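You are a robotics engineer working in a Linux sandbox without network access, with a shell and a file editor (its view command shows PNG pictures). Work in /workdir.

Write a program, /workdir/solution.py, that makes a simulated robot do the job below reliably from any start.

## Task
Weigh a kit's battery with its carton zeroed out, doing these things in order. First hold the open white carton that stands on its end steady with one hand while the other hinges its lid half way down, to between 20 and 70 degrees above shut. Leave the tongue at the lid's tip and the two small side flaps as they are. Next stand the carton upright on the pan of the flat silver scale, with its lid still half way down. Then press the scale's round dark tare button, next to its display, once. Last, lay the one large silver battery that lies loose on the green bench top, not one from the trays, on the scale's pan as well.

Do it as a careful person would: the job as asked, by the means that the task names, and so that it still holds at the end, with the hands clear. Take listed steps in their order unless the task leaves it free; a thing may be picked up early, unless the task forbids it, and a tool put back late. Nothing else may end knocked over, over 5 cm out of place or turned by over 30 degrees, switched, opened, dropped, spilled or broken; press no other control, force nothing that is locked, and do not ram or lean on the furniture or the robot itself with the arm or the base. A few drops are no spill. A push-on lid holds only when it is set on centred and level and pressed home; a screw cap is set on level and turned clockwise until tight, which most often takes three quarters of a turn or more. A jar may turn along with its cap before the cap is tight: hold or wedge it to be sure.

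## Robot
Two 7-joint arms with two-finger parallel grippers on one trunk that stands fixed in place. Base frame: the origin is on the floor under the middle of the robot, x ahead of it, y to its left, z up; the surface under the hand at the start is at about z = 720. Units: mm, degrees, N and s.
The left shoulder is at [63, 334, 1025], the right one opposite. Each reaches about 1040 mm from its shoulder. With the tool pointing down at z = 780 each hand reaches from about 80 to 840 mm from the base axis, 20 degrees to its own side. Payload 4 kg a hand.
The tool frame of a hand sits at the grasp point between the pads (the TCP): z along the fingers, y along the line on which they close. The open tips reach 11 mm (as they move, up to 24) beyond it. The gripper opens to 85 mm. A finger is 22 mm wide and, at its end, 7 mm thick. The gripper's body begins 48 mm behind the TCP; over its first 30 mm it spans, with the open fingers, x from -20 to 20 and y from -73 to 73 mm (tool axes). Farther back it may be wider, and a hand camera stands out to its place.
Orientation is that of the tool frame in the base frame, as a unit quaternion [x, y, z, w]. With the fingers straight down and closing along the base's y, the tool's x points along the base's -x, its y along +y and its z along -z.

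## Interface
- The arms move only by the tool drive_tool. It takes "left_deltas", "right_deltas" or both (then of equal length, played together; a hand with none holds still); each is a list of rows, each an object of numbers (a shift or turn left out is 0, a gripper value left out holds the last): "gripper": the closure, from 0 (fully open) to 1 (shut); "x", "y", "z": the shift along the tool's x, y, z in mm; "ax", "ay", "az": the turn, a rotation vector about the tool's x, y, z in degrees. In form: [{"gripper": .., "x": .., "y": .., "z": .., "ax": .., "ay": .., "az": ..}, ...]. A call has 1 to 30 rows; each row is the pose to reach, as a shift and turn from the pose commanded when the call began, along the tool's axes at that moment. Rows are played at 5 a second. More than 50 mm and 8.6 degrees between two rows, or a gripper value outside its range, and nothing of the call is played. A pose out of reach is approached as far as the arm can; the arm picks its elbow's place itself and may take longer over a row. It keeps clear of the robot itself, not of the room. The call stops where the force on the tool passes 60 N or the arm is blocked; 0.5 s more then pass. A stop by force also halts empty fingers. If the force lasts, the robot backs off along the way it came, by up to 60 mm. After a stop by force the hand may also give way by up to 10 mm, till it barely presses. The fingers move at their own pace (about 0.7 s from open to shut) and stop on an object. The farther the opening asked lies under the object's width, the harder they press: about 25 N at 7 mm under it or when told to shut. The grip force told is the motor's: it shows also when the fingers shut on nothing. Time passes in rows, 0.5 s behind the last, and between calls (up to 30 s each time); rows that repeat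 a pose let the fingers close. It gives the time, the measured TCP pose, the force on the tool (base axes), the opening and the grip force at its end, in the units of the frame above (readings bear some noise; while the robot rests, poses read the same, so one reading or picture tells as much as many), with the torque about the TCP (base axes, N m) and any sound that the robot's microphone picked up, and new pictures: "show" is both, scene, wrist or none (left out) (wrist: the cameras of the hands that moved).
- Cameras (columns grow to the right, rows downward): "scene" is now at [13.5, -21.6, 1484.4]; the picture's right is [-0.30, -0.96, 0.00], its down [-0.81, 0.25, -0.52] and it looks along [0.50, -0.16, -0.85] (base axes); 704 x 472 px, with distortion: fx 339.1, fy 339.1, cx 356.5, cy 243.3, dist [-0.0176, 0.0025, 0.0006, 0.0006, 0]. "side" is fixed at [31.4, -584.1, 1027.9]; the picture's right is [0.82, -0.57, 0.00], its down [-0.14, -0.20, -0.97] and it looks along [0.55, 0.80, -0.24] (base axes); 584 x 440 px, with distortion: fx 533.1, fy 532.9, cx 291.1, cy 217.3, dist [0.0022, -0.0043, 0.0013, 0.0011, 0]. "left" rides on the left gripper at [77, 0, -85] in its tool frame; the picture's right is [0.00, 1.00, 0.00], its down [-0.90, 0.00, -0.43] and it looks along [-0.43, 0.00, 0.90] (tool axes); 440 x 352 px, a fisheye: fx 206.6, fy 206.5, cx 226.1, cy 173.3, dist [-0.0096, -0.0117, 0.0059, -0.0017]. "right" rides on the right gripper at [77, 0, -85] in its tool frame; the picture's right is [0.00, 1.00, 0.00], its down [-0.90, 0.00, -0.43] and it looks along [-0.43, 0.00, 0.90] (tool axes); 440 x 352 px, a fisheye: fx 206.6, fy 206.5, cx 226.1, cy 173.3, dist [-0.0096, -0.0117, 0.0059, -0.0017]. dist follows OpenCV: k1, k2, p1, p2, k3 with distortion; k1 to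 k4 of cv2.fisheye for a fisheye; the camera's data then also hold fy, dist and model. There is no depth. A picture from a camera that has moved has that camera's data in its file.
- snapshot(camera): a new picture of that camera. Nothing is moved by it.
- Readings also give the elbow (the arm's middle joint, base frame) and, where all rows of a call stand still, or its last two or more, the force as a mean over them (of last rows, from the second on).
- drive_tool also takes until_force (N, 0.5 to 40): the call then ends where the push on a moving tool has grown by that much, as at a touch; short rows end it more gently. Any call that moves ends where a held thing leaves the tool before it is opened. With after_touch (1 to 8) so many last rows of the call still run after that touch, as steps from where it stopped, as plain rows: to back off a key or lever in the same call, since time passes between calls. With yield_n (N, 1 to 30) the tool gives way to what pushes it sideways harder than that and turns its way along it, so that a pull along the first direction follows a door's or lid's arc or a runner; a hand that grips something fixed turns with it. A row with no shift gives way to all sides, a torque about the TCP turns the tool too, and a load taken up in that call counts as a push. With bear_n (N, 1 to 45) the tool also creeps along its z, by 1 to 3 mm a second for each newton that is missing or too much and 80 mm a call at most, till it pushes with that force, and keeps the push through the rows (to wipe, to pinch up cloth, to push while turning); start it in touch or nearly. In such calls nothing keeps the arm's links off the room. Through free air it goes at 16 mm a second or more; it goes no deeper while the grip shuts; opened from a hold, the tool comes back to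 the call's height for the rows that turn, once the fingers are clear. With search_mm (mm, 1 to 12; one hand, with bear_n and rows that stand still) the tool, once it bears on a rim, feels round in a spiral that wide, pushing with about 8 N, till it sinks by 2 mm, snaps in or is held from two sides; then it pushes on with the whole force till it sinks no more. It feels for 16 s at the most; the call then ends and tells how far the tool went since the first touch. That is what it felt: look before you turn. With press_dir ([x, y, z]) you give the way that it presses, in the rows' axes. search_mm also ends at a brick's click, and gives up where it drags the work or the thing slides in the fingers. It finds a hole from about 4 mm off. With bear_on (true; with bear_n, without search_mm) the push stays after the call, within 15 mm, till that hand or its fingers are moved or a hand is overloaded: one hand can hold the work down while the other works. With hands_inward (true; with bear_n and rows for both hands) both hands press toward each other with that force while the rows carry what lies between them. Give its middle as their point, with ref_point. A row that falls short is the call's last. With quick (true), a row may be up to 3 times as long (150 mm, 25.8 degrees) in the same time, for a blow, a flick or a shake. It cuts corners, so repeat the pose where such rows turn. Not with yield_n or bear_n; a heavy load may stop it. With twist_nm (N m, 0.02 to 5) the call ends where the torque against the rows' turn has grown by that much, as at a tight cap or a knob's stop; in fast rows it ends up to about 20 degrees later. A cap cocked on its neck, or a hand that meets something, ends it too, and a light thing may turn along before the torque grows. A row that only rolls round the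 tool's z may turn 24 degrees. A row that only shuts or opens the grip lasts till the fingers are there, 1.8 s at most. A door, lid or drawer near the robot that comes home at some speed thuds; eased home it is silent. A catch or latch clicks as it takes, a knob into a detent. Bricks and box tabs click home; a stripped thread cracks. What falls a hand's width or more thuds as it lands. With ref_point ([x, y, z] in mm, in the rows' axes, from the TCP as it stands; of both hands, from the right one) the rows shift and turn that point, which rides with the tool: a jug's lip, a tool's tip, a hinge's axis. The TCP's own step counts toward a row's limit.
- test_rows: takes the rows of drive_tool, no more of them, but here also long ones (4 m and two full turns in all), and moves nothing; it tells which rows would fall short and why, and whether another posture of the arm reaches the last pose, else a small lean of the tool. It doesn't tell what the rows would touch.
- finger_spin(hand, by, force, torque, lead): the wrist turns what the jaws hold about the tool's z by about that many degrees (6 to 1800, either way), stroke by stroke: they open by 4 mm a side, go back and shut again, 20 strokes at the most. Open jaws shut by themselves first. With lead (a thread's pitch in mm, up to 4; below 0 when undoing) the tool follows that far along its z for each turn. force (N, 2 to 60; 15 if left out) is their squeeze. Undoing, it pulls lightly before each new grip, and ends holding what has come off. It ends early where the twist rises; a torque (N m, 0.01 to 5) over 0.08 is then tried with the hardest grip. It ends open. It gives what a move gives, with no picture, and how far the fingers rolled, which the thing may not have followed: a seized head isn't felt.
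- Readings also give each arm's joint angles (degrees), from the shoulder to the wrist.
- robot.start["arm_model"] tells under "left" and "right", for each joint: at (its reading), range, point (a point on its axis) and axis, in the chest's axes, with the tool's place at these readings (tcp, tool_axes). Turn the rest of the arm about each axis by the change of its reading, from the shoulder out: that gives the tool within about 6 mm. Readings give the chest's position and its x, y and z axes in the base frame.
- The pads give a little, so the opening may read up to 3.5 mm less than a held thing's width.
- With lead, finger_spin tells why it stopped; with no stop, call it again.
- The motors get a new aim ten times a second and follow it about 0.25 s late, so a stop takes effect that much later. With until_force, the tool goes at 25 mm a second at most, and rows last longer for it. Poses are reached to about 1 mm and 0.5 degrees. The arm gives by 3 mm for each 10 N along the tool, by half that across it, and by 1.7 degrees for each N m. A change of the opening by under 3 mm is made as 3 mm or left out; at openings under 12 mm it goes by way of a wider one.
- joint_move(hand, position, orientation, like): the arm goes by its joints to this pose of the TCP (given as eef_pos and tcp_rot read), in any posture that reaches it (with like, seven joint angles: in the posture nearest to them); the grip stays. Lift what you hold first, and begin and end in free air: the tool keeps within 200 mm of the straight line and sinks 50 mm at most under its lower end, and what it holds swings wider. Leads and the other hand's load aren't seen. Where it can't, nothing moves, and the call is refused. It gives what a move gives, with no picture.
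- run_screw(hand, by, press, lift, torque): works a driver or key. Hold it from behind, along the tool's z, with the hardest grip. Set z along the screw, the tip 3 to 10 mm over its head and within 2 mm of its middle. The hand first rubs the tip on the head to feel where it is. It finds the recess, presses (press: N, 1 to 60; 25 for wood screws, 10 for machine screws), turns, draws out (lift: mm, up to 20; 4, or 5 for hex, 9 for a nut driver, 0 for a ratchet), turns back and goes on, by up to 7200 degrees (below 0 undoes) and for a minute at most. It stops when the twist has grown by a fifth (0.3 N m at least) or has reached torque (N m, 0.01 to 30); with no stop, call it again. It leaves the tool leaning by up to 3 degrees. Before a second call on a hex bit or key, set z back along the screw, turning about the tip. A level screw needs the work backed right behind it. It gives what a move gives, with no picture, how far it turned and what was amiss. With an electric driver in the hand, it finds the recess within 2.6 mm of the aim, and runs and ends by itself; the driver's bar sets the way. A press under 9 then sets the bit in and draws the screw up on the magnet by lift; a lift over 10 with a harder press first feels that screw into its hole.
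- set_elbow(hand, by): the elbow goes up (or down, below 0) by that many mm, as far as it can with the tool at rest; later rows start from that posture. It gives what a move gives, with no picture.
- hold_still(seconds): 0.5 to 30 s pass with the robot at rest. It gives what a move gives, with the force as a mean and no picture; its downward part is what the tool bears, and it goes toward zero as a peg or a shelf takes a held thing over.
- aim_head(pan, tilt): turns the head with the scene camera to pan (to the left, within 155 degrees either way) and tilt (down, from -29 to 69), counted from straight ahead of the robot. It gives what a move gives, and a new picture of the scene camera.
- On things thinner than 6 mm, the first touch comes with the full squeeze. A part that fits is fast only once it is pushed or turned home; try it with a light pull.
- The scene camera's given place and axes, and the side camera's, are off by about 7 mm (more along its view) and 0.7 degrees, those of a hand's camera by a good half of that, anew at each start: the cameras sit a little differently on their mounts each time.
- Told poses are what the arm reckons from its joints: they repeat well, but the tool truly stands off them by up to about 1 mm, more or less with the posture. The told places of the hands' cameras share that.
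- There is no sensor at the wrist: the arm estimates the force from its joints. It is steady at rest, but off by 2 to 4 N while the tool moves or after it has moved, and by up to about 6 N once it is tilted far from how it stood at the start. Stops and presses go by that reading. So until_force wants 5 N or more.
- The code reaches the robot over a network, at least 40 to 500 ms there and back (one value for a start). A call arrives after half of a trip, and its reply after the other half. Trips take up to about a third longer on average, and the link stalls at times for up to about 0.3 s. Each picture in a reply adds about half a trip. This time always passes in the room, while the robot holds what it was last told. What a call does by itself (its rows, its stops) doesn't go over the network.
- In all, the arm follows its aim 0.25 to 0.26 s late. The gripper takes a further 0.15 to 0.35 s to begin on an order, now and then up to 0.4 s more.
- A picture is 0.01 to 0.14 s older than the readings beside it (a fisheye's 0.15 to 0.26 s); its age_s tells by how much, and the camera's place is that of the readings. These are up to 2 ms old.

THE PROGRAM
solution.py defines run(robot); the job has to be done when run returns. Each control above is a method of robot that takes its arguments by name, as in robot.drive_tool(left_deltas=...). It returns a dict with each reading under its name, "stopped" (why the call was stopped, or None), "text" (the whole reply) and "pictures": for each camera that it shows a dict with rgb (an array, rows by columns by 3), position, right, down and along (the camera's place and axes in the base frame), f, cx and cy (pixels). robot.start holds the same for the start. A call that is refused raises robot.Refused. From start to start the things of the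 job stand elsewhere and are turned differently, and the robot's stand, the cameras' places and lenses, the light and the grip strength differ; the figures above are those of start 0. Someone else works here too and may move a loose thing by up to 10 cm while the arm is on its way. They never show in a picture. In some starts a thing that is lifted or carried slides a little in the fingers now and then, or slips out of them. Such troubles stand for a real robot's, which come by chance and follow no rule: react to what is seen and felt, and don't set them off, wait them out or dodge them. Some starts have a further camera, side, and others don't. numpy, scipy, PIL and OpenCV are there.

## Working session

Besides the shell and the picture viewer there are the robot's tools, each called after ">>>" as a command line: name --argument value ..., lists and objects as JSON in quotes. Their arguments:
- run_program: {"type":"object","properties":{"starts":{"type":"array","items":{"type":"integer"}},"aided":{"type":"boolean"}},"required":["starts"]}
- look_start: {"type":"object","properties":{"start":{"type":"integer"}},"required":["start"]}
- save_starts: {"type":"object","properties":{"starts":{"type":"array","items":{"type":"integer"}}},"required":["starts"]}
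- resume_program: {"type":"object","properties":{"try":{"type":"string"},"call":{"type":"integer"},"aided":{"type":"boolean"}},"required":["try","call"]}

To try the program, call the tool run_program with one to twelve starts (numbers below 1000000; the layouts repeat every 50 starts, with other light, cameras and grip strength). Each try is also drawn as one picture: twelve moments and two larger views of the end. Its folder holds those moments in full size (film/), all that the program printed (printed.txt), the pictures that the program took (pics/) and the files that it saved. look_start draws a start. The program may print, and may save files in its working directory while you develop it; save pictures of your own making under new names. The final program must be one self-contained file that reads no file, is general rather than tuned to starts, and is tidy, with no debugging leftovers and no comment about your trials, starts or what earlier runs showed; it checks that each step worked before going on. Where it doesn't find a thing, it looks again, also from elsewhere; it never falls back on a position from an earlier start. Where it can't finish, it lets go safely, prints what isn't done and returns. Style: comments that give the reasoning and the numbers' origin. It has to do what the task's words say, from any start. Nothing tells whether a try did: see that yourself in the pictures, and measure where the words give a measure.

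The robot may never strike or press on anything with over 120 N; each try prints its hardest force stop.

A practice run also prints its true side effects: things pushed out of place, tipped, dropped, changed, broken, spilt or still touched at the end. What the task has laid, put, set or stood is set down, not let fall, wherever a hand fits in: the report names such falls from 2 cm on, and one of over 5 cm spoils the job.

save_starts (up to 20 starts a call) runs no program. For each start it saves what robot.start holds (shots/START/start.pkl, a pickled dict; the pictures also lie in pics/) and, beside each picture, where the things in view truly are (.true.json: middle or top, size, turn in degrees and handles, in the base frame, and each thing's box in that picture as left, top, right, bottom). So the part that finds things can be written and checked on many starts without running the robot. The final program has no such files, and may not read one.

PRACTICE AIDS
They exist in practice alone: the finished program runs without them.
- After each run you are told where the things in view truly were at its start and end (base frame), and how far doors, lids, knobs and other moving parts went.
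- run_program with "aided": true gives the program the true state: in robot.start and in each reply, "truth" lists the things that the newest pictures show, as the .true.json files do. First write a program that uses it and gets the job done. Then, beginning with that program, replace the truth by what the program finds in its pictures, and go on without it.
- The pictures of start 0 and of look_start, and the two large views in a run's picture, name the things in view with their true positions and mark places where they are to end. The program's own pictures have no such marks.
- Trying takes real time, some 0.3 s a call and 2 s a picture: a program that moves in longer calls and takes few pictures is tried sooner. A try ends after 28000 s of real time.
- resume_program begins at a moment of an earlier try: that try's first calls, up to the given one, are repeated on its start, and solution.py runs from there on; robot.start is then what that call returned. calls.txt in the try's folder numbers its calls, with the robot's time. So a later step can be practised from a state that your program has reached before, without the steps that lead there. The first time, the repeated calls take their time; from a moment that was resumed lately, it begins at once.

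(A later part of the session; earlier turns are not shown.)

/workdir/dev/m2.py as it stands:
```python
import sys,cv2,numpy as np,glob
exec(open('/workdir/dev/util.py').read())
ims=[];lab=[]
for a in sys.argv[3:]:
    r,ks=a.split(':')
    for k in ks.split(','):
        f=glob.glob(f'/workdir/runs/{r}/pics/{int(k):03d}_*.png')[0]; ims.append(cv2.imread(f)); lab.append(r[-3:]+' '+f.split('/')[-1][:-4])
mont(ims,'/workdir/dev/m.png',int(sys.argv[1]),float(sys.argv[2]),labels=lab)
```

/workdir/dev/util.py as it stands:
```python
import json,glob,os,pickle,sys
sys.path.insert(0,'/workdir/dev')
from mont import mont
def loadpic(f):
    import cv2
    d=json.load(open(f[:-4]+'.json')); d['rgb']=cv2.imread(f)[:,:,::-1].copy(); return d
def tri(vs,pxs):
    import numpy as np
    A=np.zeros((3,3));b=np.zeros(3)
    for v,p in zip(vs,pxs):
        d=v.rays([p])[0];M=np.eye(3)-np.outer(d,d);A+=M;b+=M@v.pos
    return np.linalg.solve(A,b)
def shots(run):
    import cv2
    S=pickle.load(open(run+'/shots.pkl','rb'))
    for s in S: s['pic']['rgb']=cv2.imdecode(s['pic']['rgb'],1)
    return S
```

>>> run_program --starts '[101,109,114,115,116,117,118,119,120,124]'

```text
start 101: the program ran to its end; ended at 242 s after 176 calls; force stops 0; side effects: none; picture: runs/021_start101/film.png
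truly, at the start (base frame, mm): bar-marked carton middle [401.0, 59.0, 769.0], turned 65.0 degrees; bar-marked carton lid middle [387.0, 66.0, 827.0], turned to 118.0 degrees (shut 0.0, open 150.0); packing scale pan top [618.0, 80.0, 738.0], turned -90.0 degrees; packing scale tare button middle [514.0, 25.0, 739.0], slid to -0.0 (shut 0.0, open 2.0); large battery middle [341.0, -131.0, 724.0], turned 171.0 degrees; bar-marked carton plain-side flap middle [413.0, 89.0, 824.0], turned to 100.0 degrees (shut 0.0, open 120.0); bar-marked carton tongue middle [380.0, 69.0, 841.0], turned to 106.0 degrees (shut 18.0, open 108.0); sealed kit carton middle [530.0, 300.0, 731.0], turned 170.0 degrees; bar-marked carton seam-side flap middle [386.0, 31.0, 824.0], turned to 100.0 degrees (shut 0.0, open 120.0); packing scale middle [600.0, 80.0, 729.0], turned -90.0 degrees; sealed kit carton middle [520.0, 430.0, 731.0], turned -175.0 degrees; rubber stamp middle [530.0, -80.0, 759.0], turned 95.0 degrees; black parts bag middle [718.0, 381.0, 742.0]; kit tub lid middle [560.0, -385.0, 826.0], turned 90.0 degrees; ink pad middle [580.0, -200.0, 728.0], turned 90.0 degrees; clear kit tub middle [560.0, -385.0, 770.0], turned 90.0 degrees
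truly, at the end (base frame, mm): bar-marked carton middle [651.0, 102.0, 787.0], turned 111.0 degrees; bar-marked carton lid middle [647.0, 100.0, 843.0], turned to 47.0 degrees (shut 0.0, open 150.0); packing scale pan top [618.0, 80.0, 738.0], turned -90.0 degrees; packing scale tare button middle [514.0, 25.0, 739.0], slid to -0.0 (shut 0.0, open 2.0); large battery middle [576.0, 50.0, 742.0], turned -120.0 degrees; kit tub lid middle [560.0, -385.0, 826.0], turned 90.0 degrees; sealed kit carton middle [530.0, 300.0, 731.0], turned 170.0 degrees; sealed kit carton middle [520.0, 430.0, 731.0], turned -175.0 degrees; rubber stamp middle [530.0, -80.0, 759.0], turned 95.0 degrees; clear kit tub middle [560.0, -385.0, 770.0], turned 90.0 degrees; ink pad middle [580.0, -200.0, 728.0], turned 90.0 degrees; bar-marked carton plain-side flap middle [638.0, 131.0, 842.0], turned to 99.4 degrees (shut 0.0, open 120.0); tester power switch middle [355.0, 597.0, 768.0], slid to -0.0 (shut 0.0, open 12.0); bar-marked carton tongue middle [657.0, 104.0, 855.0], turned to 106.1 degrees (shut 18.0, open 108.0); bar-marked carton seam-side flap middle [661.0, 71.0, 842.0], turned to 99.4 degrees (shut 0.0, open 120.0); test key middle [354.0, 652.0, 765.0], slid to -0.0 (shut 0.0, open 4.0)
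truly, parts that move: bar-marked carton lid turns from 0 (shut) to 150 (open) degrees: 118 at the start, 45.8 to 118 on the way, 47 at the end; packing scale tare button slides from 0 (shut) to 2 (open) mm: -0 at the start, -0 to -0 on the way, -0 at the end; bar-marked carton plain-side flap turns from 0 (shut) to 120 (open) degrees: 100 at the start, 99.4 to 100 on the way, 99.4 at the end; bar-marked carton tongue turns from 18 (shut) to 108 (open) degrees: 106 at the start, 106 to 106.1 on the way, 106.1 at the end; bar-marked carton seam-side flap turns from 0 (shut) to 120 (open) degrees: 100 at the start, 99.4 to 100 on the way, 99.4 at the end; tester power switch slides from 0 (shut) to 12 (open) mm: -0 at the start, -0 to -0 on the way, -0 at the end; test key slides from 0 (shut) to 4 (open) mm: -0 at the start, -0 to -0 on the way, -0 at the end; ring-marked carton seam-side flap turns from 0 (shut) to 120 (open) degrees: 92 at the start, 92 to 92 on the way, 92 at the end
Trouble: the battery is not where it was.
Done: the carton stands on the pan with its lid at about 48 degrees, the scale is tared and the battery lies on the pan.

start 109: the program ran to its end; ended at 592 s after 322 calls; force stops 0; side effects: none; picture: runs/021_start109/film.png
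truly, at the start (base frame, mm): bar-marked carton middle [488.0, 154.0, 769.0], turned 128.0 degrees; bar-marked carton lid middle [476.0, 144.0, 827.0], turned to 118.0 degrees (shut 0.0, open 150.0); packing scale pan top [668.0, 180.0, 738.0], turned -90.0 degrees; packing scale tare button middle [564.0, 125.0, 739.0], slid to -0.0 (shut 0.0, open 2.0); large battery middle [366.0, -2.0, 724.0], turned -29.0 degrees; kit tub lid middle [610.0, -285.0, 826.0], turned 90.0 degrees; rubber stamp middle [580.0, 20.0, 759.0], turned 95.0 degrees; bar-marked carton seam-side flap middle [506.0, 127.0, 824.0], turned to 100.0 degrees (shut 0.0, open 120.0); ink pad middle [630.0, -100.0, 728.0], turned 90.0 degrees; bar-marked carton tongue middle [470.0, 140.0, 841.0], turned to 106.0 degrees (shut 18.0, open 108.0); clear kit tub middle [610.0, -285.0, 770.0], turned 90.0 degrees; bar-marked carton plain-side flap middle [467.0, 178.0, 824.0], turned to 100.0 degrees (shut 0.0, open 120.0); sealed kit carton middle [580.0, 400.0, 731.0], turned 170.0 degrees; sealed kit carton middle [570.0, 530.0, 731.0], turned -175.0 degrees; parts scoop middle [770.0, 35.0, 741.0], turned -175.0 degrees; lot card middle [800.0, -100.0, 720.0], turned 99.0 degrees
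truly, at the end (base frame, mm): bar-marked carton middle [697.0, 221.0, 787.0], turned -172.0 degrees; bar-marked carton lid middle [697.0, 217.0, 843.0], turned to 41.6 degrees (shut 0.0, open 150.0); packing scale pan top [668.0, 180.0, 738.0], turned -90.0 degrees; packing scale tare button middle [564.0, 125.0, 739.0], slid to -0.0 (shut 0.0, open 2.0); large battery middle [629.0, 166.0, 742.0], turned 91.0 degrees; bar-marked carton plain-side flap middle [665.0, 214.0, 842.0], turned to 99.3 degrees (shut 0.0, open 120.0); bar-marked carton tongue middle [696.0, 229.0, 853.0], turned to 106.1 degrees (shut 18.0, open 108.0); kit tub lid middle [610.0, -285.0, 826.0], turned 90.0 degrees; bar-marked carton seam-side flap middle [729.0, 223.0, 842.0], turned to 99.3 degrees (shut 0.0, open 120.0); clear kit tub middle [610.0, -285.0, 770.0], turned 90.0 degrees; sealed kit carton middle [580.0, 400.0, 731.0], turned 170.0 degrees; ink pad middle [630.0, -100.0, 728.0], turned 90.0 degrees; packing scale middle [650.0, 180.0, 729.0], turned -90.0 degrees; rubber stamp middle [580.0, 20.0, 759.0], turned 95.0 degrees; sealed kit carton middle [570.0, 530.0, 731.0], turned -175.0 degrees; tape dispenser middle [790.0, -290.0, 756.0], turned 114.0 degrees
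truly, parts that move: bar-marked carton lid turns from 0 (shut) to 150 (open) degrees: 118 at the start, 40 to 118 on the way, 41.6 at the end; packing scale tare button slides from 0 (shut) to 2 (open) mm: -0 at the start, -0 to -0 on the way, -0 at the end; bar-marked carton seam-side flap turns from 0 (shut) to 120 (open) degrees: 100 at the start, 99.3 to 100 on the way, 99.3 at the end; bar-marked carton tongue turns from 18 (shut) to 108 (open) degrees: 106 at the start, 106 to 106.1 on the way, 106.1 at the end; bar-marked carton plain-side flap turns from 0 (shut) to 120 (open) degrees: 100 at the start, 99.3 to 100 on the way, 99.3 at the end; tester power switch slides from 0 (shut) to 12 (open) mm: -0 at the start, -0 to -0 on the way, -0 at the end; test key slides from 0 (shut) to 4 (open) mm: -0 at the start, -0 to -0 on the way, -0 at the end
Trouble: the battery slipped out of the fingers.
Trouble: the battery slipped out of the fingers.
Trouble: the battery slipped out of the fingers.
Done: the carton stands on the pan with its lid at about 39 degrees, the scale is tared and the battery lies on the pan.

start 114: the program ran to its end; ended at 313 s after 222 calls; force stops 0; side effects: none; picture: runs/021_start114/film.png
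truly, at the start (base frame, mm): bar-marked carton middle [381.0, 97.0, 769.0], turned -144.0 degrees; bar-marked carton lid middle [390.0, 84.0, 827.0], turned to 118.0 degrees (shut 0.0, open 150.0); packing scale pan top [618.0, 180.0, 738.0], turned -90.0 degrees; packing scale tare button middle [514.0, 125.0, 739.0], slid to -0.0 (shut 0.0, open 2.0); large battery middle [222.0, 53.0, 724.0], turned 121.0 degrees; sealed kit carton middle [530.0, 400.0, 731.0], turned 170.0 degrees; bar-marked carton tongue middle [394.0, 79.0, 841.0], turned to 106.0 degrees (shut 18.0, open 108.0); bar-marked carton plain-side flap middle [356.0, 77.0, 824.0], turned to 100.0 degrees (shut 0.0, open 120.0); sealed kit carton middle [520.0, 530.0, 731.0], turned -175.0 degrees; bar-marked carton seam-side flap middle [408.0, 114.0, 824.0], turned to 100.0 degrees (shut 0.0, open 120.0); packing scale middle [600.0, 180.0, 729.0], turned -90.0 degrees; black parts bag middle [718.0, 481.0, 742.0]; rubber stamp middle [530.0, 20.0, 759.0], turned 95.0 degrees; kit tub lid middle [560.0, -285.0, 826.0], turned 90.0 degrees; dosing spoon middle [850.0, 313.0, 727.0], turned -180.0 degrees; tester power switch middle [355.0, 697.0, 768.0], slid to -0.0 (shut 0.0, open 12.0)
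truly, at the end (base frame, mm): bar-marked carton middle [648.0, 212.0, 787.0], turned -133.0 degrees; bar-marked carton lid middle [652.0, 209.0, 844.0], turned to 50.8 degrees (shut 0.0, open 150.0); packing scale pan top [618.0, 180.0, 738.0], turned -90.0 degrees; packing scale tare button middle [514.0, 125.0, 739.0], slid to -0.0 (shut 0.0, open 2.0); large battery middle [583.0, 175.0, 742.0], turned 75.0 degrees; kit tub lid middle [560.0, -285.0, 826.0], turned 90.0 degrees; clear kit tub middle [560.0, -285.0, 770.0], turned 90.0 degrees; bar-marked carton tongue middle [644.0, 216.0, 856.0], turned to 106.1 degrees (shut 18.0, open 108.0); sealed kit carton middle [530.0, 400.0, 731.0], turned 170.0 degrees; bar-marked carton plain-side flap middle [628.0, 187.0, 842.0], turned to 99.3 degrees (shut 0.0, open 120.0); sealed kit carton middle [520.0, 530.0, 731.0], turned -175.0 degrees; ink pad middle [580.0, -100.0, 728.0], turned 90.0 degrees; packing scale middle [600.0, 180.0, 729.0], turned -90.0 degrees; rubber stamp middle [530.0, 20.0, 759.0], turned 95.0 degrees; black parts bag middle [718.0, 481.0, 742.0]; tape dispenser middle [740.0, -290.0, 756.0], turned 114.0 degrees
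truly, parts that move: bar-marked carton lid turns from 0 (shut) to 150 (open) degrees: 118 at the start, 49.4 to 118 on the way, 50.8 at the end; packing scale tare button slides from 0 (shut) to 2 (open) mm: -0 at the start, -0 to -0 on the way, -0 at the end; bar-marked carton tongue turns from 18 (shut) to 108 (open) degrees: 106 at the start, 106 to 106.1 on the way, 106.1 at the end; bar-marked carton plain-side flap turns from 0 (shut) to 120 (open) degrees: 100 at the start, 99.3 to 100 on the way, 99.3 at the end; bar-marked carton seam-side flap turns from 0 (shut) to 120 (open) degrees: 100 at the start, 99.3 to 100 on the way, 99.3 at the end; tester power switch slides from 0 (shut) to 12 (open) mm: -0 at the start, -0 to -0 on the way, -0 at the end; test key slides from 0 (shut) to 4 (open) mm: -0 at the start, -0 to -0 on the way, -0 at the end
Trouble: the battery slipped out of the fingers.
Done: the carton stands on the pan with its lid at about 49 degrees, the scale is tared and the battery lies on the pan.

start 115: the program ran to its end; ended at 217 s after 165 calls; force stops 0; side effects: none; picture: runs/021_start115/film.png
truly, at the start (base frame, mm): bar-marked carton middle [373.0, 37.0, 769.0], turned 79.0 degrees; bar-marked carton lid middle [358.0, 40.0, 827.0], turned to 118.0 degrees (shut 0.0, open 150.0); packing scale pan top [618.0, 130.0, 738.0], turned -90.0 degrees; packing scale tare button middle [514.0, 75.0, 739.0], slid to -0.0 (shut 0.0, open 2.0); large battery middle [279.0, -187.0, 724.0], turned 110.0 degrees; kit tub lid middle [560.0, -335.0, 826.0], turned 90.0 degrees; rubber stamp middle [530.0, -30.0, 759.0], turned 95.0 degrees; ink pad middle [580.0, -150.0, 728.0], turned 90.0 degrees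; bar-marked carton seam-side flap middle [365.0, 6.0, 824.0], turned to 100.0 degrees (shut 0.0, open 120.0); clear kit tub middle [560.0, -335.0, 770.0], turned 90.0 degrees; bar-marked carton tongue middle [351.0, 42.0, 841.0], turned to 106.0 degrees (shut 18.0, open 108.0); bar-marked carton plain-side flap middle [377.0, 69.0, 824.0], turned to 100.0 degrees (shut 0.0, open 120.0); sealed kit carton middle [530.0, 350.0, 731.0], turned 170.0 degrees; lot card middle [750.0, -150.0, 720.0], turned 99.0 degrees; parts scoop middle [720.0, -15.0, 741.0], turned -175.0 degrees; sealed kit carton middle [520.0, 480.0, 731.0], turned -175.0 degrees
truly, at the end (base frame, mm): bar-marked carton middle [655.0, 153.0, 787.0], turned 109.0 degrees; bar-marked carton lid middle [651.0, 152.0, 843.0], turned to 45.5 degrees (shut 0.0, open 150.0); packing scale pan top [618.0, 130.0, 738.0], turned -90.0 degrees; packing scale tare button middle [514.0, 75.0, 739.0], slid to -0.0 (shut 0.0, open 2.0); large battery middle [605.0, 79.0, 742.0], turned 0.0 degrees; kit tub lid middle [560.0, -335.0, 826.0], turned 90.0 degrees; sealed kit carton middle [530.0, 350.0, 731.0], turned 170.0 degrees; clear kit tub middle [560.0, -335.0, 770.0], turned 90.0 degrees; bar-marked carton plain-side flap middle [642.0, 183.0, 842.0], turned to 99.3 degrees (shut 0.0, open 120.0); sealed kit carton middle [520.0, 480.0, 731.0], turned -175.0 degrees; bar-marked carton tongue middle [662.0, 155.0, 854.0], turned to 106.1 degrees (shut 18.0, open 108.0); rubber stamp middle [530.0, -30.0, 759.0], turned 95.0 degrees; ink pad middle [580.0, -150.0, 728.0], turned 90.0 degrees; bar-marked carton seam-side flap middle [663.0, 122.0, 842.0], turned to 99.3 degrees (shut 0.0, open 120.0);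 packing scale middle [600.0, 130.0, 729.0], turned -90.0 degrees; tester power switch middle [355.0, 647.0, 768.0], slid to -0.0 (shut 0.0, open 12.0)
truly, parts that move: bar-marked carton lid turns from 0 (shut) to 150 (open) degrees: 118 at the start, 44 to 118 on the way, 45.5 at the end; packing scale tare button slides from 0 (shut) to 2 (open) mm: -0 at the start, -0 to -0 on the way, -0 at the end; bar-marked carton seam-side flap turns from 0 (shut) to 120 (open) degrees: 100 at the start, 99.3 to 100 on the way, 99.3 at the end; bar-marked carton tongue turns from 18 (shut) to 108 (open) degrees: 106 at the start, 106 to 106.1 on the way, 106.1 at the end; bar-marked carton plain-side flap turns from 0 (shut) to 120 (open) degrees: 100 at the start, 99.3 to 100 on the way, 99.3 at the end; tester power switch slides from 0 (shut) to 12 (open) mm: -0 at the start, -0 to -0 on the way, -0 at the end; test key slides from 0 (shut) to 4 (open) mm: -0 at the start, -0 to -0 on the way, -0 at the end
Done: the carton stands on the pan with its lid at about 45 degrees, the scale is tared and the battery lies on the pan.

start 116: the program ran to its end; ended at 289 s after 186 calls; force stops 0; side effects: none; picture: runs/021_start116/film.png
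truly, at the start (base frame, mm): bar-marked carton middle [360.0, -11.0, 769.0], turned -162.0 degrees; bar-marked carton lid middle [365.0, -26.0, 827.0], turned to 118.0 degrees (shut 0.0, open 150.0); packing scale pan top [618.0, 130.0, 738.0], turned -90.0 degrees; packing scale tare button middle [514.0, 75.0, 739.0], slid to -0.0 (shut 0.0, open 2.0); large battery middle [420.0, -208.0, 724.0], turned 112.0 degrees; kit tub lid middle [560.0, -335.0, 826.0], turned 90.0 degrees; bar-marked carton seam-side flap middle [391.0, -3.0, 824.0], turned to 100.0 degrees (shut 0.0, open 120.0); bar-marked carton tongue middle [367.0, -33.0, 841.0], turned to 106.0 degrees (shut 18.0, open 108.0); clear kit tub middle [560.0, -335.0, 770.0], turned 90.0 degrees; bar-marked carton plain-side flap middle [330.0, -23.0, 824.0], turned to 100.0 degrees (shut 0.0, open 120.0); ink pad middle [580.0, -150.0, 728.0], turned 90.0 degrees; packing scale middle [600.0, 130.0, 729.0], turned -90.0 degrees; rubber stamp middle [530.0, -30.0, 759.0], turned 95.0 degrees; sealed kit carton middle [530.0, 350.0, 731.0], turned 170.0 degrees; tape dispenser middle [740.0, -340.0, 756.0], turned 114.0 degrees; lot card middle [750.0, -150.0, 720.0], turned 99.0 degrees
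truly, at the end (base frame, mm): bar-marked carton middle [643.0, 157.0, 787.0], turned -147.0 degrees; bar-marked carton lid middle [645.0, 153.0, 843.0], turned to 47.2 degrees (shut 0.0, open 150.0); packing scale pan top [618.0, 130.0, 738.0], turned -90.0 degrees; packing scale tare button middle [514.0, 75.0, 739.0], slid to -0.0 (shut 0.0, open 2.0); large battery middle [570.0, 107.0, 742.0], turned 90.0 degrees; kit tub lid middle [560.0, -335.0, 826.0], turned 90.0 degrees; sealed kit carton middle [530.0, 350.0, 731.0], turned 170.0 degrees; clear kit tub middle [560.0, -335.0, 770.0], turned 90.0 degrees; bar-marked carton tongue middle [639.0, 163.0, 855.0], turned to 106.1 degrees (shut 18.0, open 108.0); bar-marked carton plain-side flap middle [617.0, 138.0, 842.0], turned to 99.2 degrees (shut 0.0, open 120.0); sealed kit carton middle [520.0, 480.0, 731.0], turned -175.0 degrees; ink pad middle [580.0, -150.0, 728.0], turned 90.0 degrees; rubber stamp middle [530.0, -30.0, 759.0], turned 95.0 degrees; bar-marked carton seam-side flap middle [671.0, 173.0, 842.0], turned to 99.2 degrees (shut 0.0, open 120.0); packing scale middle [600.0, 130.0, 729.0], turned -90.0 degrees; tester power switch middle [355.0, 647.0, 768.0], slid to -0.0 (shut 0.0, open 12.0)
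truly, parts that move: bar-marked carton lid turns from 0 (shut) to 150 (open) degrees: 118 at the start, 45.5 to 118 on the way, 47.2 at the end; packing scale tare button slides from 0 (shut) to 2 (open) mm: -0 at the start, -0 to -0 on the way, -0 at the end; bar-marked carton seam-side flap turns from 0 (shut) to 120 (open) degrees: 100 at the start, 99.2 to 100 on the way, 99.2 at the end; bar-marked carton tongue turns from 18 (shut) to 108 (open) degrees: 106 at the start, 106 to 106.1 on the way, 106.1 at the end; bar-marked carton plain-side flap turns from 0 (shut) to 120 (open) degrees: 100 at the start, 99.2 to 100 on the way, 99.2 at the end; tester power switch slides from 0 (shut) to 12 (open) mm: -0 at the start, -0 to -0 on the way, -0 at the end; test key slides from 0 (shut) to 4 (open) mm: -0 at the start, -0 to -0 on the way, -0 at the end
Done: the carton stands on the pan with its lid at about 46 degrees, the scale is tared and the battery lies on the pan.

start 117: the program ran to its end; ended at 256 s after 159 calls; force stops 0; side effects: none; picture: runs/021_start117/film.png
truly, at the start (base frame, mm): bar-marked carton middle [483.0, 152.0, 769.0], turned -155.0 degrees; bar-marked carton lid middle [490.0, 138.0, 827.0], turned to 118.0 degrees (shut 0.0, open 150.0); packing scale pan top [668.0, 180.0, 738.0], turned -90.0 degrees; packing scale tare button middle [564.0, 125.0, 739.0], slid to -0.0 (shut 0.0, open 2.0); large battery middle [328.0, -161.0, 724.0], turned -109.0 degrees; bar-marked carton tongue middle [493.0, 131.0, 841.0], turned to 106.0 degrees (shut 18.0, open 108.0); bar-marked carton seam-side flap middle [513.0, 164.0, 824.0], turned to 100.0 degrees (shut 0.0, open 120.0); bar-marked carton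 plain-side flap middle [455.0, 137.0, 824.0], turned to 100.0 degrees (shut 0.0, open 120.0); kit tub lid middle [610.0, -285.0, 826.0], turned 90.0 degrees; clear kit tub middle [610.0, -285.0, 770.0], turned 90.0 degrees; rubber stamp middle [580.0, 20.0, 759.0], turned 95.0 degrees; ink pad middle [630.0, -100.0, 728.0], turned 90.0 degrees; sealed kit carton middle [580.0, 400.0, 731.0], turned 170.0 degrees; packing scale middle [650.0, 180.0, 729.0], turned -90.0 degrees; lot card middle [800.0, -100.0, 720.0], turned 99.0 degrees; parts scoop middle [770.0, 35.0, 741.0], turned -175.0 degrees
truly, at the end (base frame, mm): bar-marked carton middle [689.0, 214.0, 787.0], turned -155.0 degrees; bar-marked carton lid middle [691.0, 210.0, 844.0], turned to 53.6 degrees (shut 0.0, open 150.0); packing scale pan top [668.0, 180.0, 738.0], turned -90.0 degrees; packing scale tare button middle [564.0, 125.0, 739.0], slid to -0.0 (shut 0.0, open 2.0); large battery middle [623.0, 159.0, 742.0], turned 90.0 degrees; kit tub lid middle [610.0, -285.0, 826.0], turned 90.0 degrees; clear kit tub middle [610.0, -285.0, 770.0], turned 90.0 degrees; sealed kit carton middle [580.0, 400.0, 731.0], turned 170.0 degrees; bar-marked carton plain-side flap middle [660.0, 199.0, 842.0], turned to 99.2 degrees (shut 0.0, open 120.0); bar-marked carton tongue middle [687.0, 219.0, 857.0], turned to 106.1 degrees (shut 18.0, open 108.0); bar-marked carton seam-side flap middle [719.0, 226.0, 842.0], turned to 99.2 degrees (shut 0.0, open 120.0); sealed kit carton middle [570.0, 530.0, 731.0], turned -175.0 degrees; ink pad middle [630.0, -100.0, 728.0], turned 90.0 degrees; packing scale middle [650.0, 180.0, 729.0], turned -90.0 degrees; rubber stamp middle [580.0, 20.0, 759.0],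 turned 95.0 degrees; tester power switch middle [405.0, 697.0, 768.0], slid to -0.0 (shut 0.0, open 12.0)
truly, parts that move: bar-marked carton lid turns from 0 (shut) to 150 (open) degrees: 118 at the start, 51.9 to 118 on the way, 53.6 at the end; packing scale tare button slides from 0 (shut) to 2 (open) mm: -0 at the start, -0 to -0 on the way, -0 at the end; bar-marked carton tongue turns from 18 (shut) to 108 (open) degrees: 106 at the start, 106 to 106.1 on the way, 106.1 at the end; bar-marked carton seam-side flap turns from 0 (shut) to 120 (open) degrees: 100 at the start, 99.2 to 100 on the way, 99.2 at the end; bar-marked carton plain-side flap turns from 0 (shut) to 120 (open) degrees: 100 at the start, 99.2 to 100 on the way, 99.2 at the end; tester power switch slides from 0 (shut) to 12 (open) mm: -0 at the start, -0 to -0 on the way, -0 at the end; test key slides from 0 (shut) to 4 (open) mm: -0 at the start, -0 to -0 on the way, -0 at the end
Done: the carton stands on the pan with its lid at about 53 degrees, the scale is tared and the battery lies on the pan.

start 118: the program ran to its end; ended at 344 s after 183 calls; force stops 0; side effects: none; picture: runs/021_start118/film.png
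truly, at the start (base frame, mm): bar-marked carton middle [440.0, 62.0, 769.0], turned 1.0 degrees; bar-marked carton lid middle [440.0, 78.0, 827.0], turned to 118.0 degrees (shut 0.0, open 150.0); packing scale pan top [618.0, 80.0, 738.0], turned -90.0 degrees; packing scale tare button middle [514.0, 25.0, 739.0], slid to -0.0 (shut 0.0, open 2.0); large battery middle [233.0, -220.0, 724.0], turned 31.0 degrees; bar-marked carton tongue middle [440.0, 85.0, 841.0], turned to 106.0 degrees (shut 18.0, open 108.0); bar-marked carton plain-side flap middle [472.0, 64.0, 824.0], turned to 100.0 degrees (shut 0.0, open 120.0); bar-marked carton seam-side flap middle [408.0, 64.0, 824.0], turned to 100.0 degrees (shut 0.0, open 120.0); rubber stamp middle [530.0, -80.0, 759.0], turned 95.0 degrees; sealed kit carton middle [530.0, 300.0, 731.0], turned 170.0 degrees; kit tub lid middle [560.0, -385.0, 826.0], turned 90.0 degrees; packing scale middle [600.0, 80.0, 729.0], turned -90.0 degrees; ink pad middle [580.0, -200.0, 728.0], turned 90.0 degrees; sealed kit carton middle [520.0, 430.0, 731.0], turned -175.0 degrees; clear kit tub middle [560.0, -385.0, 770.0], turned 90.0 degrees; black parts bag middle [718.0, 381.0, 742.0]
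truly, at the end (base frame, mm): bar-marked carton middle [648.0, 105.0, 787.0], turned 46.0 degrees; bar-marked carton lid middle [644.0, 108.0, 844.0], turned to 51.4 degrees (shut 0.0, open 150.0); packing scale pan top [618.0, 80.0, 738.0], turned -90.0 degrees; packing scale tare button middle [514.0, 25.0, 739.0], slid to -0.0 (shut 0.0, open 2.0); large battery middle [590.0, 75.0, 742.0], turned 75.0 degrees; kit tub lid middle [560.0, -385.0, 826.0], turned 90.0 degrees; sealed kit carton middle [530.0, 300.0, 731.0], turned 170.0 degrees; sealed kit carton middle [520.0, 430.0, 731.0], turned -175.0 degrees; rubber stamp middle [530.0, -80.0, 759.0], turned 95.0 degrees; clear kit tub middle [560.0, -385.0, 770.0], turned 90.0 degrees; ink pad middle [580.0, -200.0, 728.0], turned 90.0 degrees; tester power switch middle [355.0, 597.0, 768.0], slid to -0.0 (shut 0.0, open 12.0); bar-marked carton seam-side flap middle [624.0, 83.0, 842.0], turned to 99.1 degrees (shut 0.0, open 120.0); bar-marked carton tongue middle [651.0, 101.0, 856.0], turned to 106.2 degrees (shut 18.0, open 108.0); bar-marked carton plain-side flap middle [669.0, 129.0, 842.0], turned to 99.1 degrees (shut 0.0, open 120.0); test key middle [354.0, 652.0, 765.0], slid to -0.0 (shut 0.0, open 4.0)
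truly, parts that move: bar-marked carton lid turns from 0 (shut) to 150 (open) degrees: 118 at the start, 49.5 to 118 on the way, 51.4 at the end; packing scale tare button slides from 0 (shut) to 2 (open) mm: -0 at the start, -0 to -0 on the way, -0 at the end; bar-marked carton tongue turns from 18 (shut) to 108 (open) degrees: 106 at the start, 106 to 106.2 on the way, 106.2 at the end; bar-marked carton plain-side flap turns from 0 (shut) to 120 (open) degrees: 100 at the start, 99.1 to 100 on the way, 99.1 at the end; bar-marked carton seam-side flap turns from 0 (shut) to 120 (open) degrees: 100 at the start, 99.1 to 100 on the way, 99.1 at the end; tester power switch slides from 0 (shut) to 12 (open) mm: -0 at the start, -0 to -0 on the way, -0 at the end; test key slides from 0 (shut) to 4 (open) mm: -0 at the start, -0 to -0 on the way, -0 at the end; add key slides from 0 (shut) to 4 (open) mm: -0 at the start, -0 to -0 on the way, -0 at the end
Done: the carton stands on the pan with its lid at about 49 degrees, the scale is tared and the battery lies on the pan.

start 119: the program ran to its end; ended at 262 s after 181 calls; force stops 0; side effects: none; picture: runs/021_start119/film.png
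truly, at the start (base frame, mm): bar-marked carton middle [498.0, 203.0, 769.0], turned 79.0 degrees; bar-marked carton lid middle [483.0, 206.0, 827.0], turned to 118.0 degrees (shut 0.0, open 150.0); packing scale pan top [718.0, 230.0, 738.0], turned -90.0 degrees; packing scale tare button middle [614.0, 175.0, 739.0], slid to -0.0 (shut 0.0, open 2.0); large battery middle [351.0, -197.0, 724.0], turned -108.0 degrees; bar-marked carton plain-side flap middle [502.0, 235.0, 824.0], turned to 100.0 degrees (shut 0.0, open 120.0); bar-marked carton tongue middle [476.0, 207.0, 841.0], turned to 106.0 degrees (shut 18.0, open 108.0); sealed kit carton middle [630.0, 450.0, 731.0], turned 170.0 degrees; bar-marked carton seam-side flap middle [490.0, 172.0, 824.0], turned to 100.0 degrees (shut 0.0, open 120.0); sealed kit carton middle [620.0, 580.0, 731.0], turned -175.0 degrees; tester power switch middle [455.0, 747.0, 768.0], slid to -0.0 (shut 0.0, open 12.0); rubber stamp middle [630.0, 70.0, 759.0], turned 95.0 degrees; kit tub lid middle [660.0, -235.0, 826.0], turned 90.0 degrees; test key middle [454.0, 802.0, 765.0], slid to -0.0 (shut 0.0, open 4.0); packing scale middle [700.0, 230.0, 729.0], turned -90.0 degrees; charger tester middle [430.0, 800.0, 746.0], turned 90.0 degrees
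truly, at the end (base frame, mm): bar-marked carton middle [753.0, 250.0, 787.0], turned 64.0 degrees; bar-marked carton lid middle [750.0, 252.0, 843.0], turned to 42.1 degrees (shut 0.0, open 150.0); packing scale pan top [718.0, 230.0, 738.0], turned -90.0 degrees; packing scale tare button middle [614.0, 175.0, 739.0], slid to -0.0 (shut 0.0, open 2.0); large battery middle [689.0, 215.0, 742.0], turned 75.0 degrees; kit tub lid middle [660.0, -235.0, 826.0], turned 90.0 degrees; clear kit tub middle [660.0, -235.0, 770.0], turned 90.0 degrees; sealed kit carton middle [630.0, 450.0, 731.0], turned 170.0 degrees; bar-marked carton seam-side flap middle [737.0, 222.0, 842.0], turned to 99.4 degrees (shut 0.0, open 120.0); bar-marked carton tongue middle [760.0, 247.0, 853.0], turned to 106.1 degrees (shut 18.0, open 108.0); bar-marked carton plain-side flap middle [765.0, 280.0, 842.0], turned to 99.4 degrees (shut 0.0, open 120.0); packing scale middle [700.0, 230.0, 729.0], turned -90.0 degrees; sealed kit carton middle [620.0, 580.0, 731.0], turned -175.0 degrees; rubber stamp middle [630.0, 70.0, 759.0], turned 95.0 degrees; ink pad middle [680.0, -50.0, 728.0], turned 90.0 degrees
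truly, parts that move: bar-marked carton lid turns from 0 (shut) to 150 (open) degrees: 118 at the start, 40.6 to 118 on the way, 42.1 at the end; packing scale tare button slides from 0 (shut) to 2 (open) mm: -0 at the start, -0 to -0 on the way, -0 at the end; bar-marked carton plain-side flap turns from 0 (shut) to 120 (open) degrees: 100 at the start, 99.4 to 100 on the way, 99.4 at the end; bar-marked carton tongue turns from 18 (shut) to 108 (open) degrees: 106 at the start, 106 to 106.1 on the way, 106.1 at the end; bar-marked carton seam-side flap turns from 0 (shut) to 120 (open) degrees: 100 at the start, 99.4 to 100 on the way, 99.4 at the end; tester power switch slides from 0 (shut) to 12 (open) mm: -0 at the start, -0 to -0 on the way, -0 at the end; test key slides from 0 (shut) to 4 (open) mm: -0 at the start, -0 to -0 on the way, -0 at the end
Trouble: the battery is not where it was.
Done: the carton stands on the pan with its lid at about 41 degrees, the scale is tared and the battery lies on the pan.

start 120: the program ran to its end; ended at 238 s after 168 calls; force stops 0; side effects: none; picture: runs/021_start120/film.png
truly, at the start (base frame, mm): bar-marked carton middle [384.0, 20.0, 769.0], turned 116.0 degrees; bar-marked carton lid middle [370.0, 13.0, 827.0], turned to 118.0 degrees (shut 0.0, open 150.0); packing scale pan top [618.0, 130.0, 738.0], turned -90.0 degrees; packing scale tare button middle [514.0, 75.0, 739.0], slid to -0.0 (shut 0.0, open 2.0); large battery middle [330.0, -115.0, 724.0], turned -92.0 degrees; bar-marked carton seam-side flap middle [396.0, -10.0, 824.0], turned to 100.0 degrees (shut 0.0, open 120.0); kit tub lid middle [560.0, -335.0, 826.0], turned 90.0 degrees; bar-marked carton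 tongue middle [363.0, 10.0, 841.0], turned to 106.0 degrees (shut 18.0, open 108.0); bar-marked carton plain-side flap middle [368.0, 48.0, 824.0], turned to 100.0 degrees (shut 0.0, open 120.0); rubber stamp middle [530.0, -30.0, 759.0], turned 95.0 degrees; ink pad middle [580.0, -150.0, 728.0], turned 90.0 degrees; packing scale middle [600.0, 130.0, 729.0], turned -90.0 degrees; sealed kit carton middle [530.0, 350.0, 731.0], turned 170.0 degrees; clear kit tub middle [560.0, -335.0, 770.0], turned 90.0 degrees; parts scoop middle [720.0, -15.0, 741.0], turned -175.0 degrees; lot card middle [750.0, -150.0, 720.0], turned 99.0 degrees
truly, at the end (base frame, mm): bar-marked carton middle [662.0, 157.0, 787.0], turned 86.0 degrees; bar-marked carton lid middle [658.0, 158.0, 844.0], turned to 49.8 degrees (shut 0.0, open 150.0); packing scale pan top [618.0, 130.0, 738.0], turned -90.0 degrees; packing scale tare button middle [514.0, 75.0, 739.0], slid to -0.0 (shut 0.0, open 2.0); large battery middle [588.0, 116.0, 742.0], turned 74.0 degrees; kit tub lid middle [560.0, -335.0, 826.0], turned 90.0 degrees; sealed kit carton middle [530.0, 350.0, 731.0], turned 170.0 degrees; clear kit tub middle [560.0, -335.0, 770.0], turned 90.0 degrees; sealed kit carton middle [520.0, 480.0, 731.0], turned -175.0 degrees; bar-marked carton plain-side flap middle [663.0, 190.0, 842.0], turned to 99.2 degrees (shut 0.0, open 120.0); ink pad middle [580.0, -150.0, 728.0], turned 90.0 degrees; rubber stamp middle [530.0, -30.0, 759.0], turned 95.0 degrees; bar-marked carton tongue middle [668.0, 157.0, 856.0], turned to 106.1 degrees (shut 18.0, open 108.0); packing scale middle [600.0, 130.0, 729.0], turned -90.0 degrees; tester power switch middle [355.0, 647.0, 768.0], slid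 to -0.0 (shut 0.0, open 12.0); black parts bag middle [718.0, 431.0, 742.0]
truly, parts that move: bar-marked carton lid turns from 0 (shut) to 150 (open) degrees: 118 at the start, 48.3 to 118 on the way, 49.8 at the end; packing scale tare button slides from 0 (shut) to 2 (open) mm: -0 at the start, -0 to -0 on the way, -0 at the end; bar-marked carton seam-side flap turns from 0 (shut) to 120 (open) degrees: 100 at the start, 99.2 to 100 on the way, 99.2 at the end; bar-marked carton tongue turns from 18 (shut) to 108 (open) degrees: 106 at the start, 106 to 106.1 on the way, 106.1 at the end; bar-marked carton plain-side flap turns from 0 (shut) to 120 (open) degrees: 100 at the start, 99.2 to 100 on the way, 99.2 at the end; tester power switch slides from 0 (shut) to 12 (open) mm: -0 at the start, -0 to -0 on the way, -0 at the end; test key slides from 0 (shut) to 4 (open) mm: -0 at the start, -0 to -0 on the way, -0 at the end
Done: the carton stands on the pan with its lid at about 48 degrees, the scale is tared and the battery lies on the pan.

start 124: the program ran to its end; ended at 220 s after 165 calls; force stops 0; side effects: none; picture: runs/021_start124/film.png
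truly, at the start (base frame, mm): bar-marked carton middle [514.0, 25.0, 769.0], turned 71.0 degrees; bar-marked carton lid middle [499.0, 30.0, 827.0], turned to 118.0 degrees (shut 0.0, open 150.0); packing scale pan top [718.0, 130.0, 738.0], turned -90.0 degrees; packing scale tare button middle [614.0, 75.0, 739.0], slid to -0.0 (shut 0.0, open 2.0); large battery middle [386.0, -159.0, 724.0], turned 98.0 degrees; bar-marked carton seam-side flap middle [502.0, -5.0, 824.0], turned to 100.0 degrees (shut 0.0, open 120.0); bar-marked carton tongue middle [492.0, 33.0, 841.0], turned to 106.0 degrees (shut 18.0, open 108.0); kit tub lid middle [660.0, -335.0, 826.0], turned 90.0 degrees; bar-marked carton plain-side flap middle [523.0, 56.0, 824.0], turned to 100.0 degrees (shut 0.0, open 120.0); clear kit tub middle [660.0, -335.0, 770.0], turned 90.0 degrees; rubber stamp middle [630.0, -30.0, 759.0], turned 95.0 degrees; ink pad middle [680.0, -150.0, 728.0], turned 90.0 degrees; sealed kit carton middle [630.0, 350.0, 731.0], turned 170.0 degrees; packing scale middle [700.0, 130.0, 729.0], turned -90.0 degrees; lot card middle [850.0, -150.0, 720.0], turned 99.0 degrees; parts scoop middle [820.0, -15.0, 741.0], turned -175.0 degrees
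truly, at the end (base frame, mm): bar-marked carton middle [749.0, 176.0, 787.0], turned -5.0 degrees; bar-marked carton lid middle [749.0, 180.0, 844.0], turned to 50.6 degrees (shut 0.0, open 150.0); packing scale pan top [718.0, 130.0, 738.0], turned -90.0 degrees; packing scale tare button middle [614.0, 75.0, 739.0], slid to -0.0 (shut 0.0, open 2.0); large battery middle [718.0, 100.0, 742.0], turned 16.0 degrees; kit tub lid middle [660.0, -335.0, 826.0], turned 90.0 degrees; sealed kit carton middle [630.0, 350.0, 731.0], turned 170.0 degrees; clear kit tub middle [660.0, -335.0, 770.0], turned 90.0 degrees; sealed kit carton middle [620.0, 480.0, 731.0], turned -175.0 degrees; bar-marked carton seam-side flap middle [717.0, 180.0, 842.0], turned to 99.4 degrees (shut 0.0, open 120.0); rubber stamp middle [630.0, -30.0, 759.0], turned 95.0 degrees; tester power switch middle [455.0, 647.0, 768.0], slid to -0.0 (shut 0.0, open 12.0); bar-marked carton tongue middle [748.0, 170.0, 856.0], turned to 106.1 degrees (shut 18.0, open 108.0); ink pad middle [680.0, -150.0, 728.0], turned 90.0 degrees; bar-marked carton plain-side flap middle [781.0, 175.0, 842.0], turned to 99.4 degrees (shut 0.0, open 120.0); test key middle [454.0, 702.0, 765.0], slid to -0.0 (shut 0.0, open 4.0)
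truly, parts that move: bar-marked carton lid turns from 0 (shut) to 150 (open) degrees: 118 at the start, 49.3 to 118 on the way, 50.6 at the end; packing scale tare button slides from 0 (shut) to 2 (open) mm: -0 at the start, -0 to -0 on the way, -0 at the end; bar-marked carton seam-side flap turns from 0 (shut) to 120 (open) degrees: 100 at the start, 99.4 to 100 on the way, 99.4 at the end; bar-marked carton tongue turns from 18 (shut) to 108 (open) degrees: 106 at the start, 106 to 106.1 on the way, 106.1 at the end; bar-marked carton plain-side flap turns from 0 (shut) to 120 (open) degrees: 100 at the start, 99.4 to 100 on the way, 99.4 at the end; tester power switch slides from 0 (shut) to 12 (open) mm: -0 at the start, -0 to -0 on the way, -0 at the end; test key slides from 0 (shut) to 4 (open) mm: -0 at the start, -0 to -0 on the way, -0 at the end
Done: the carton stands on the pan with its lid at about 48 degrees, the scale is tared and the battery lies on the pan.
```

```bash
cd /workdir && ls runs/021_start109/pics/*.png | sed 's#.*/##;s/.png//' | tr '\n' ' ' | cut -c380-; echo; head -3 runs/021_start109/calls.txt; awk '{printf "%s:%s:%s ",$1,$2,substr($4,1,2)}' runs/021_start109/calls.txt | cut -c1300-
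```

```text
e 126_left 129_left 133_left 136_left 139_left 141_left 144_left 148_left 151_left 159_left 160_right 161_scene 167_right 170_right 173_right 176_right 179_right 188_left 189_right 190_scene 195_left 199_left 202_left 205_left 208_left 210_left 213_left 216_left 225_left 226_right 227_scene 232_left 235_left 238_left 241_left 244_left 246_left 249_left 252_left 255_left 264_left 265_right 266_scene 281_left 282_right 283_scene 288_right 291_right 294_right 298_right 301_right 308_left 309_right 310_scene 314_left 317_left 321_left 324_left 327_left 329_left 332_left 335_left 338_left 341_left 349_left 355_left 356_right 357_scene 

1 1.0 s drive_tool
2 1.2 s snapshot
3 2.4 s drive_tool
114:182.2:sn 115:182.7:te 116:183.7:dr 117:183.8:sn 118:184.2:te 119:185.9:dr 120:186.0:sn 121:188.4:dr 122:188.5:sn 123:188.8:te 124:190.0:dr 125:190.2:sn 126:190.7:te 127:195.7:dr 128:195.8:sn 129:196.3:te 130:198.0:dr 131:198.1:sn 132:198.6:te 133:200.0:dr 134:202.7:dr 135:213.8:jo 136:218.7:jo 137:223.1:jo 138:223.2:sn 139:223.4:sn 140:223.7:sn 141:225.9:te 142:227.8:dr 143:229.6:dr 144:243.6:jo 145:243.8:sn 146:244.1:te 147:245.8:dr 148:245.9:sn 149:246.3:te 150:250.5:dr 151:250.7:sn 152:251.0:te 153:252.1:dr 154:252.2:sn 155:252.5:te 156:254.2:dr 157:254.3:sn 158:256.7:dr 159:260.8:dr 160:262.4:dr 161:265.3:dr 162:267.7:jo 163:272.6:jo 164:272.7:sn 165:273.0:sn 166:273.2:sn 167:291.1:jo 168:292.9:dr 169:304.3:jo 170:304.6:sn 171:305.0:te 172:306.8:dr 173:306.9:sn 174:307.6:te 175:311.8:dr 176:312.0:sn 177:312.3:te 178:313.4:dr 179:313.5:sn 180:313.9:te 181:315.6:dr 182:315.7:sn 183:317.6:dr 184:317.8:sn 185:318.0:te 186:319.3:dr 187:319.4:sn 188:319.9:te 189:321.1:dr 190:321.3:sn 191:321.8:te 192:322.9:dr 193:325.6:dr 194:337.3:jo 195:347.0:jo 196:356.8:jo 197:356.9:sn 198:357.1:sn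 199:357.4:sn 200:371.8:jo 201:373.4:dr 202:383.2:jo 203:383.4:sn 204:383.7:te 205:385.4:dr 206:385.5:sn 207:385.9:te 208:390.1:dr 209:390.3:sn 210:390.6:te 211:391.7:dr 212:391.8:sn 213:392.2:te 214:393.8:dr 215:394.0:sn 216:396.4:dr 217:396.5:sn 218:396.8:te 219:398.0:dr 220:398.1:sn 221:398.6:te 222:399.7:dr 223:399.9:sn 224:400.4:te 225:401.4:dr 226:401.6:sn 227:402.1:te 228:403.7:dr 229:406.4:dr 230:417.3:jo 231:427.0:jo 232:436.0:jo 233:436.2:sn 234:436.5:sn 235:436.7:sn 236:445.3:te 237:447.7:dr 238:449.8:dr 239:453.9:jo 240:454.0:te 241:456.0:dr 242:456.2:te 243:460.2:dr 244:460.4:te 245:463.8:dr 246:466.5:dr 247:469.2:jo 248:473.5:jo 249:473.8:sn 250:474.0:sn 251:474.2:sn 252:482.8:te 253:485.3:dr 254:487.1:dr 255:491.5:jo 256:491.6:sn 257:492.0:te 258:493.6:dr 259:493.7:sn 260:494.1:te 261:498.3:dr 262:498.5:sn 263:498.8:te 264:499.8:dr 265:500.0:sn 266:500.3:te 267:501.9:dr 268:502.1:sn 269:504.4:dr 270:508.5:dr 271:510.1:dr 272:513.0:dr 273:515.7:jo 274:520.0:jo 275:520.2:sn 276:520.4:sn 277:520.7:sn 278:533.5:jo 279:535.1:dr 280:545.2:jo 281:545.4:sn 282:545.8:te 283:547.5:dr 284:547.6:sn 285:548.0:te 286:552.2:dr 287:552.4:sn 288:552.7:te 289:553.8:dr 290:554.0:sn 291:554.5:te 292:556.1:dr 293:556.3:sn 294:557.9:dr 295:558.1:sn 296:558.3:te 297:559.6:dr 298:559.8:sn 299:560.3:te 300:561.5:dr 301:561.6:sn 302:562.2:te 303:563.2:dr 304:563.4:sn 305:563.9:te 306:566.8:dr 307:566.9:sn 308:567.3:te 309:568.3:dr 310:568.5:te 311:571.9:dr 312:573.4:dr 313:573.5:te 314:575.4:dr 315:575.5:sn 316:578.0:dr 317:578.2:te 318:581.4:dr 319:591.5:jo 320:591.7:sn 321:591.9:sn 322:592.1:sn 
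```

```bash
cd /workdir && python dev/m2.py 4 0.75 021_start109:141,151,167,179,210,216,246,255,288,301,329,349
```

```text
(no output)
```

View /workdir/dev/m.png

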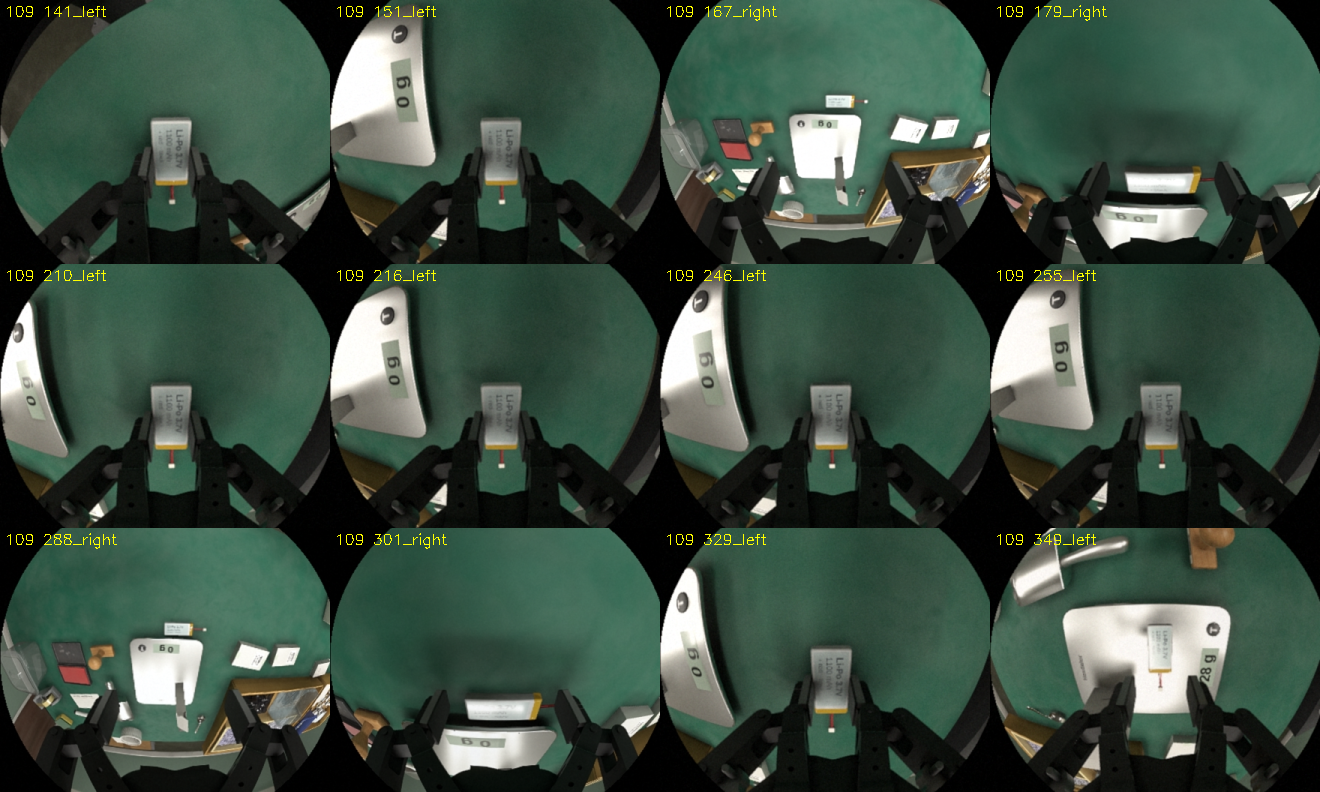

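```bash
cd /workdir && cp solution.py dev/solution_021.py && grep -c "dev instrumentation\|pickle\|open(" solution.py; md5sum solution.py runs/021_start109/solution.py
```

```text
0
8b5ff7f022e5693a443561f3a3221ba4  solution.py
8b5ff7f022e5693a443561f3a3221ba4  runs/021_start109/solution.py
```

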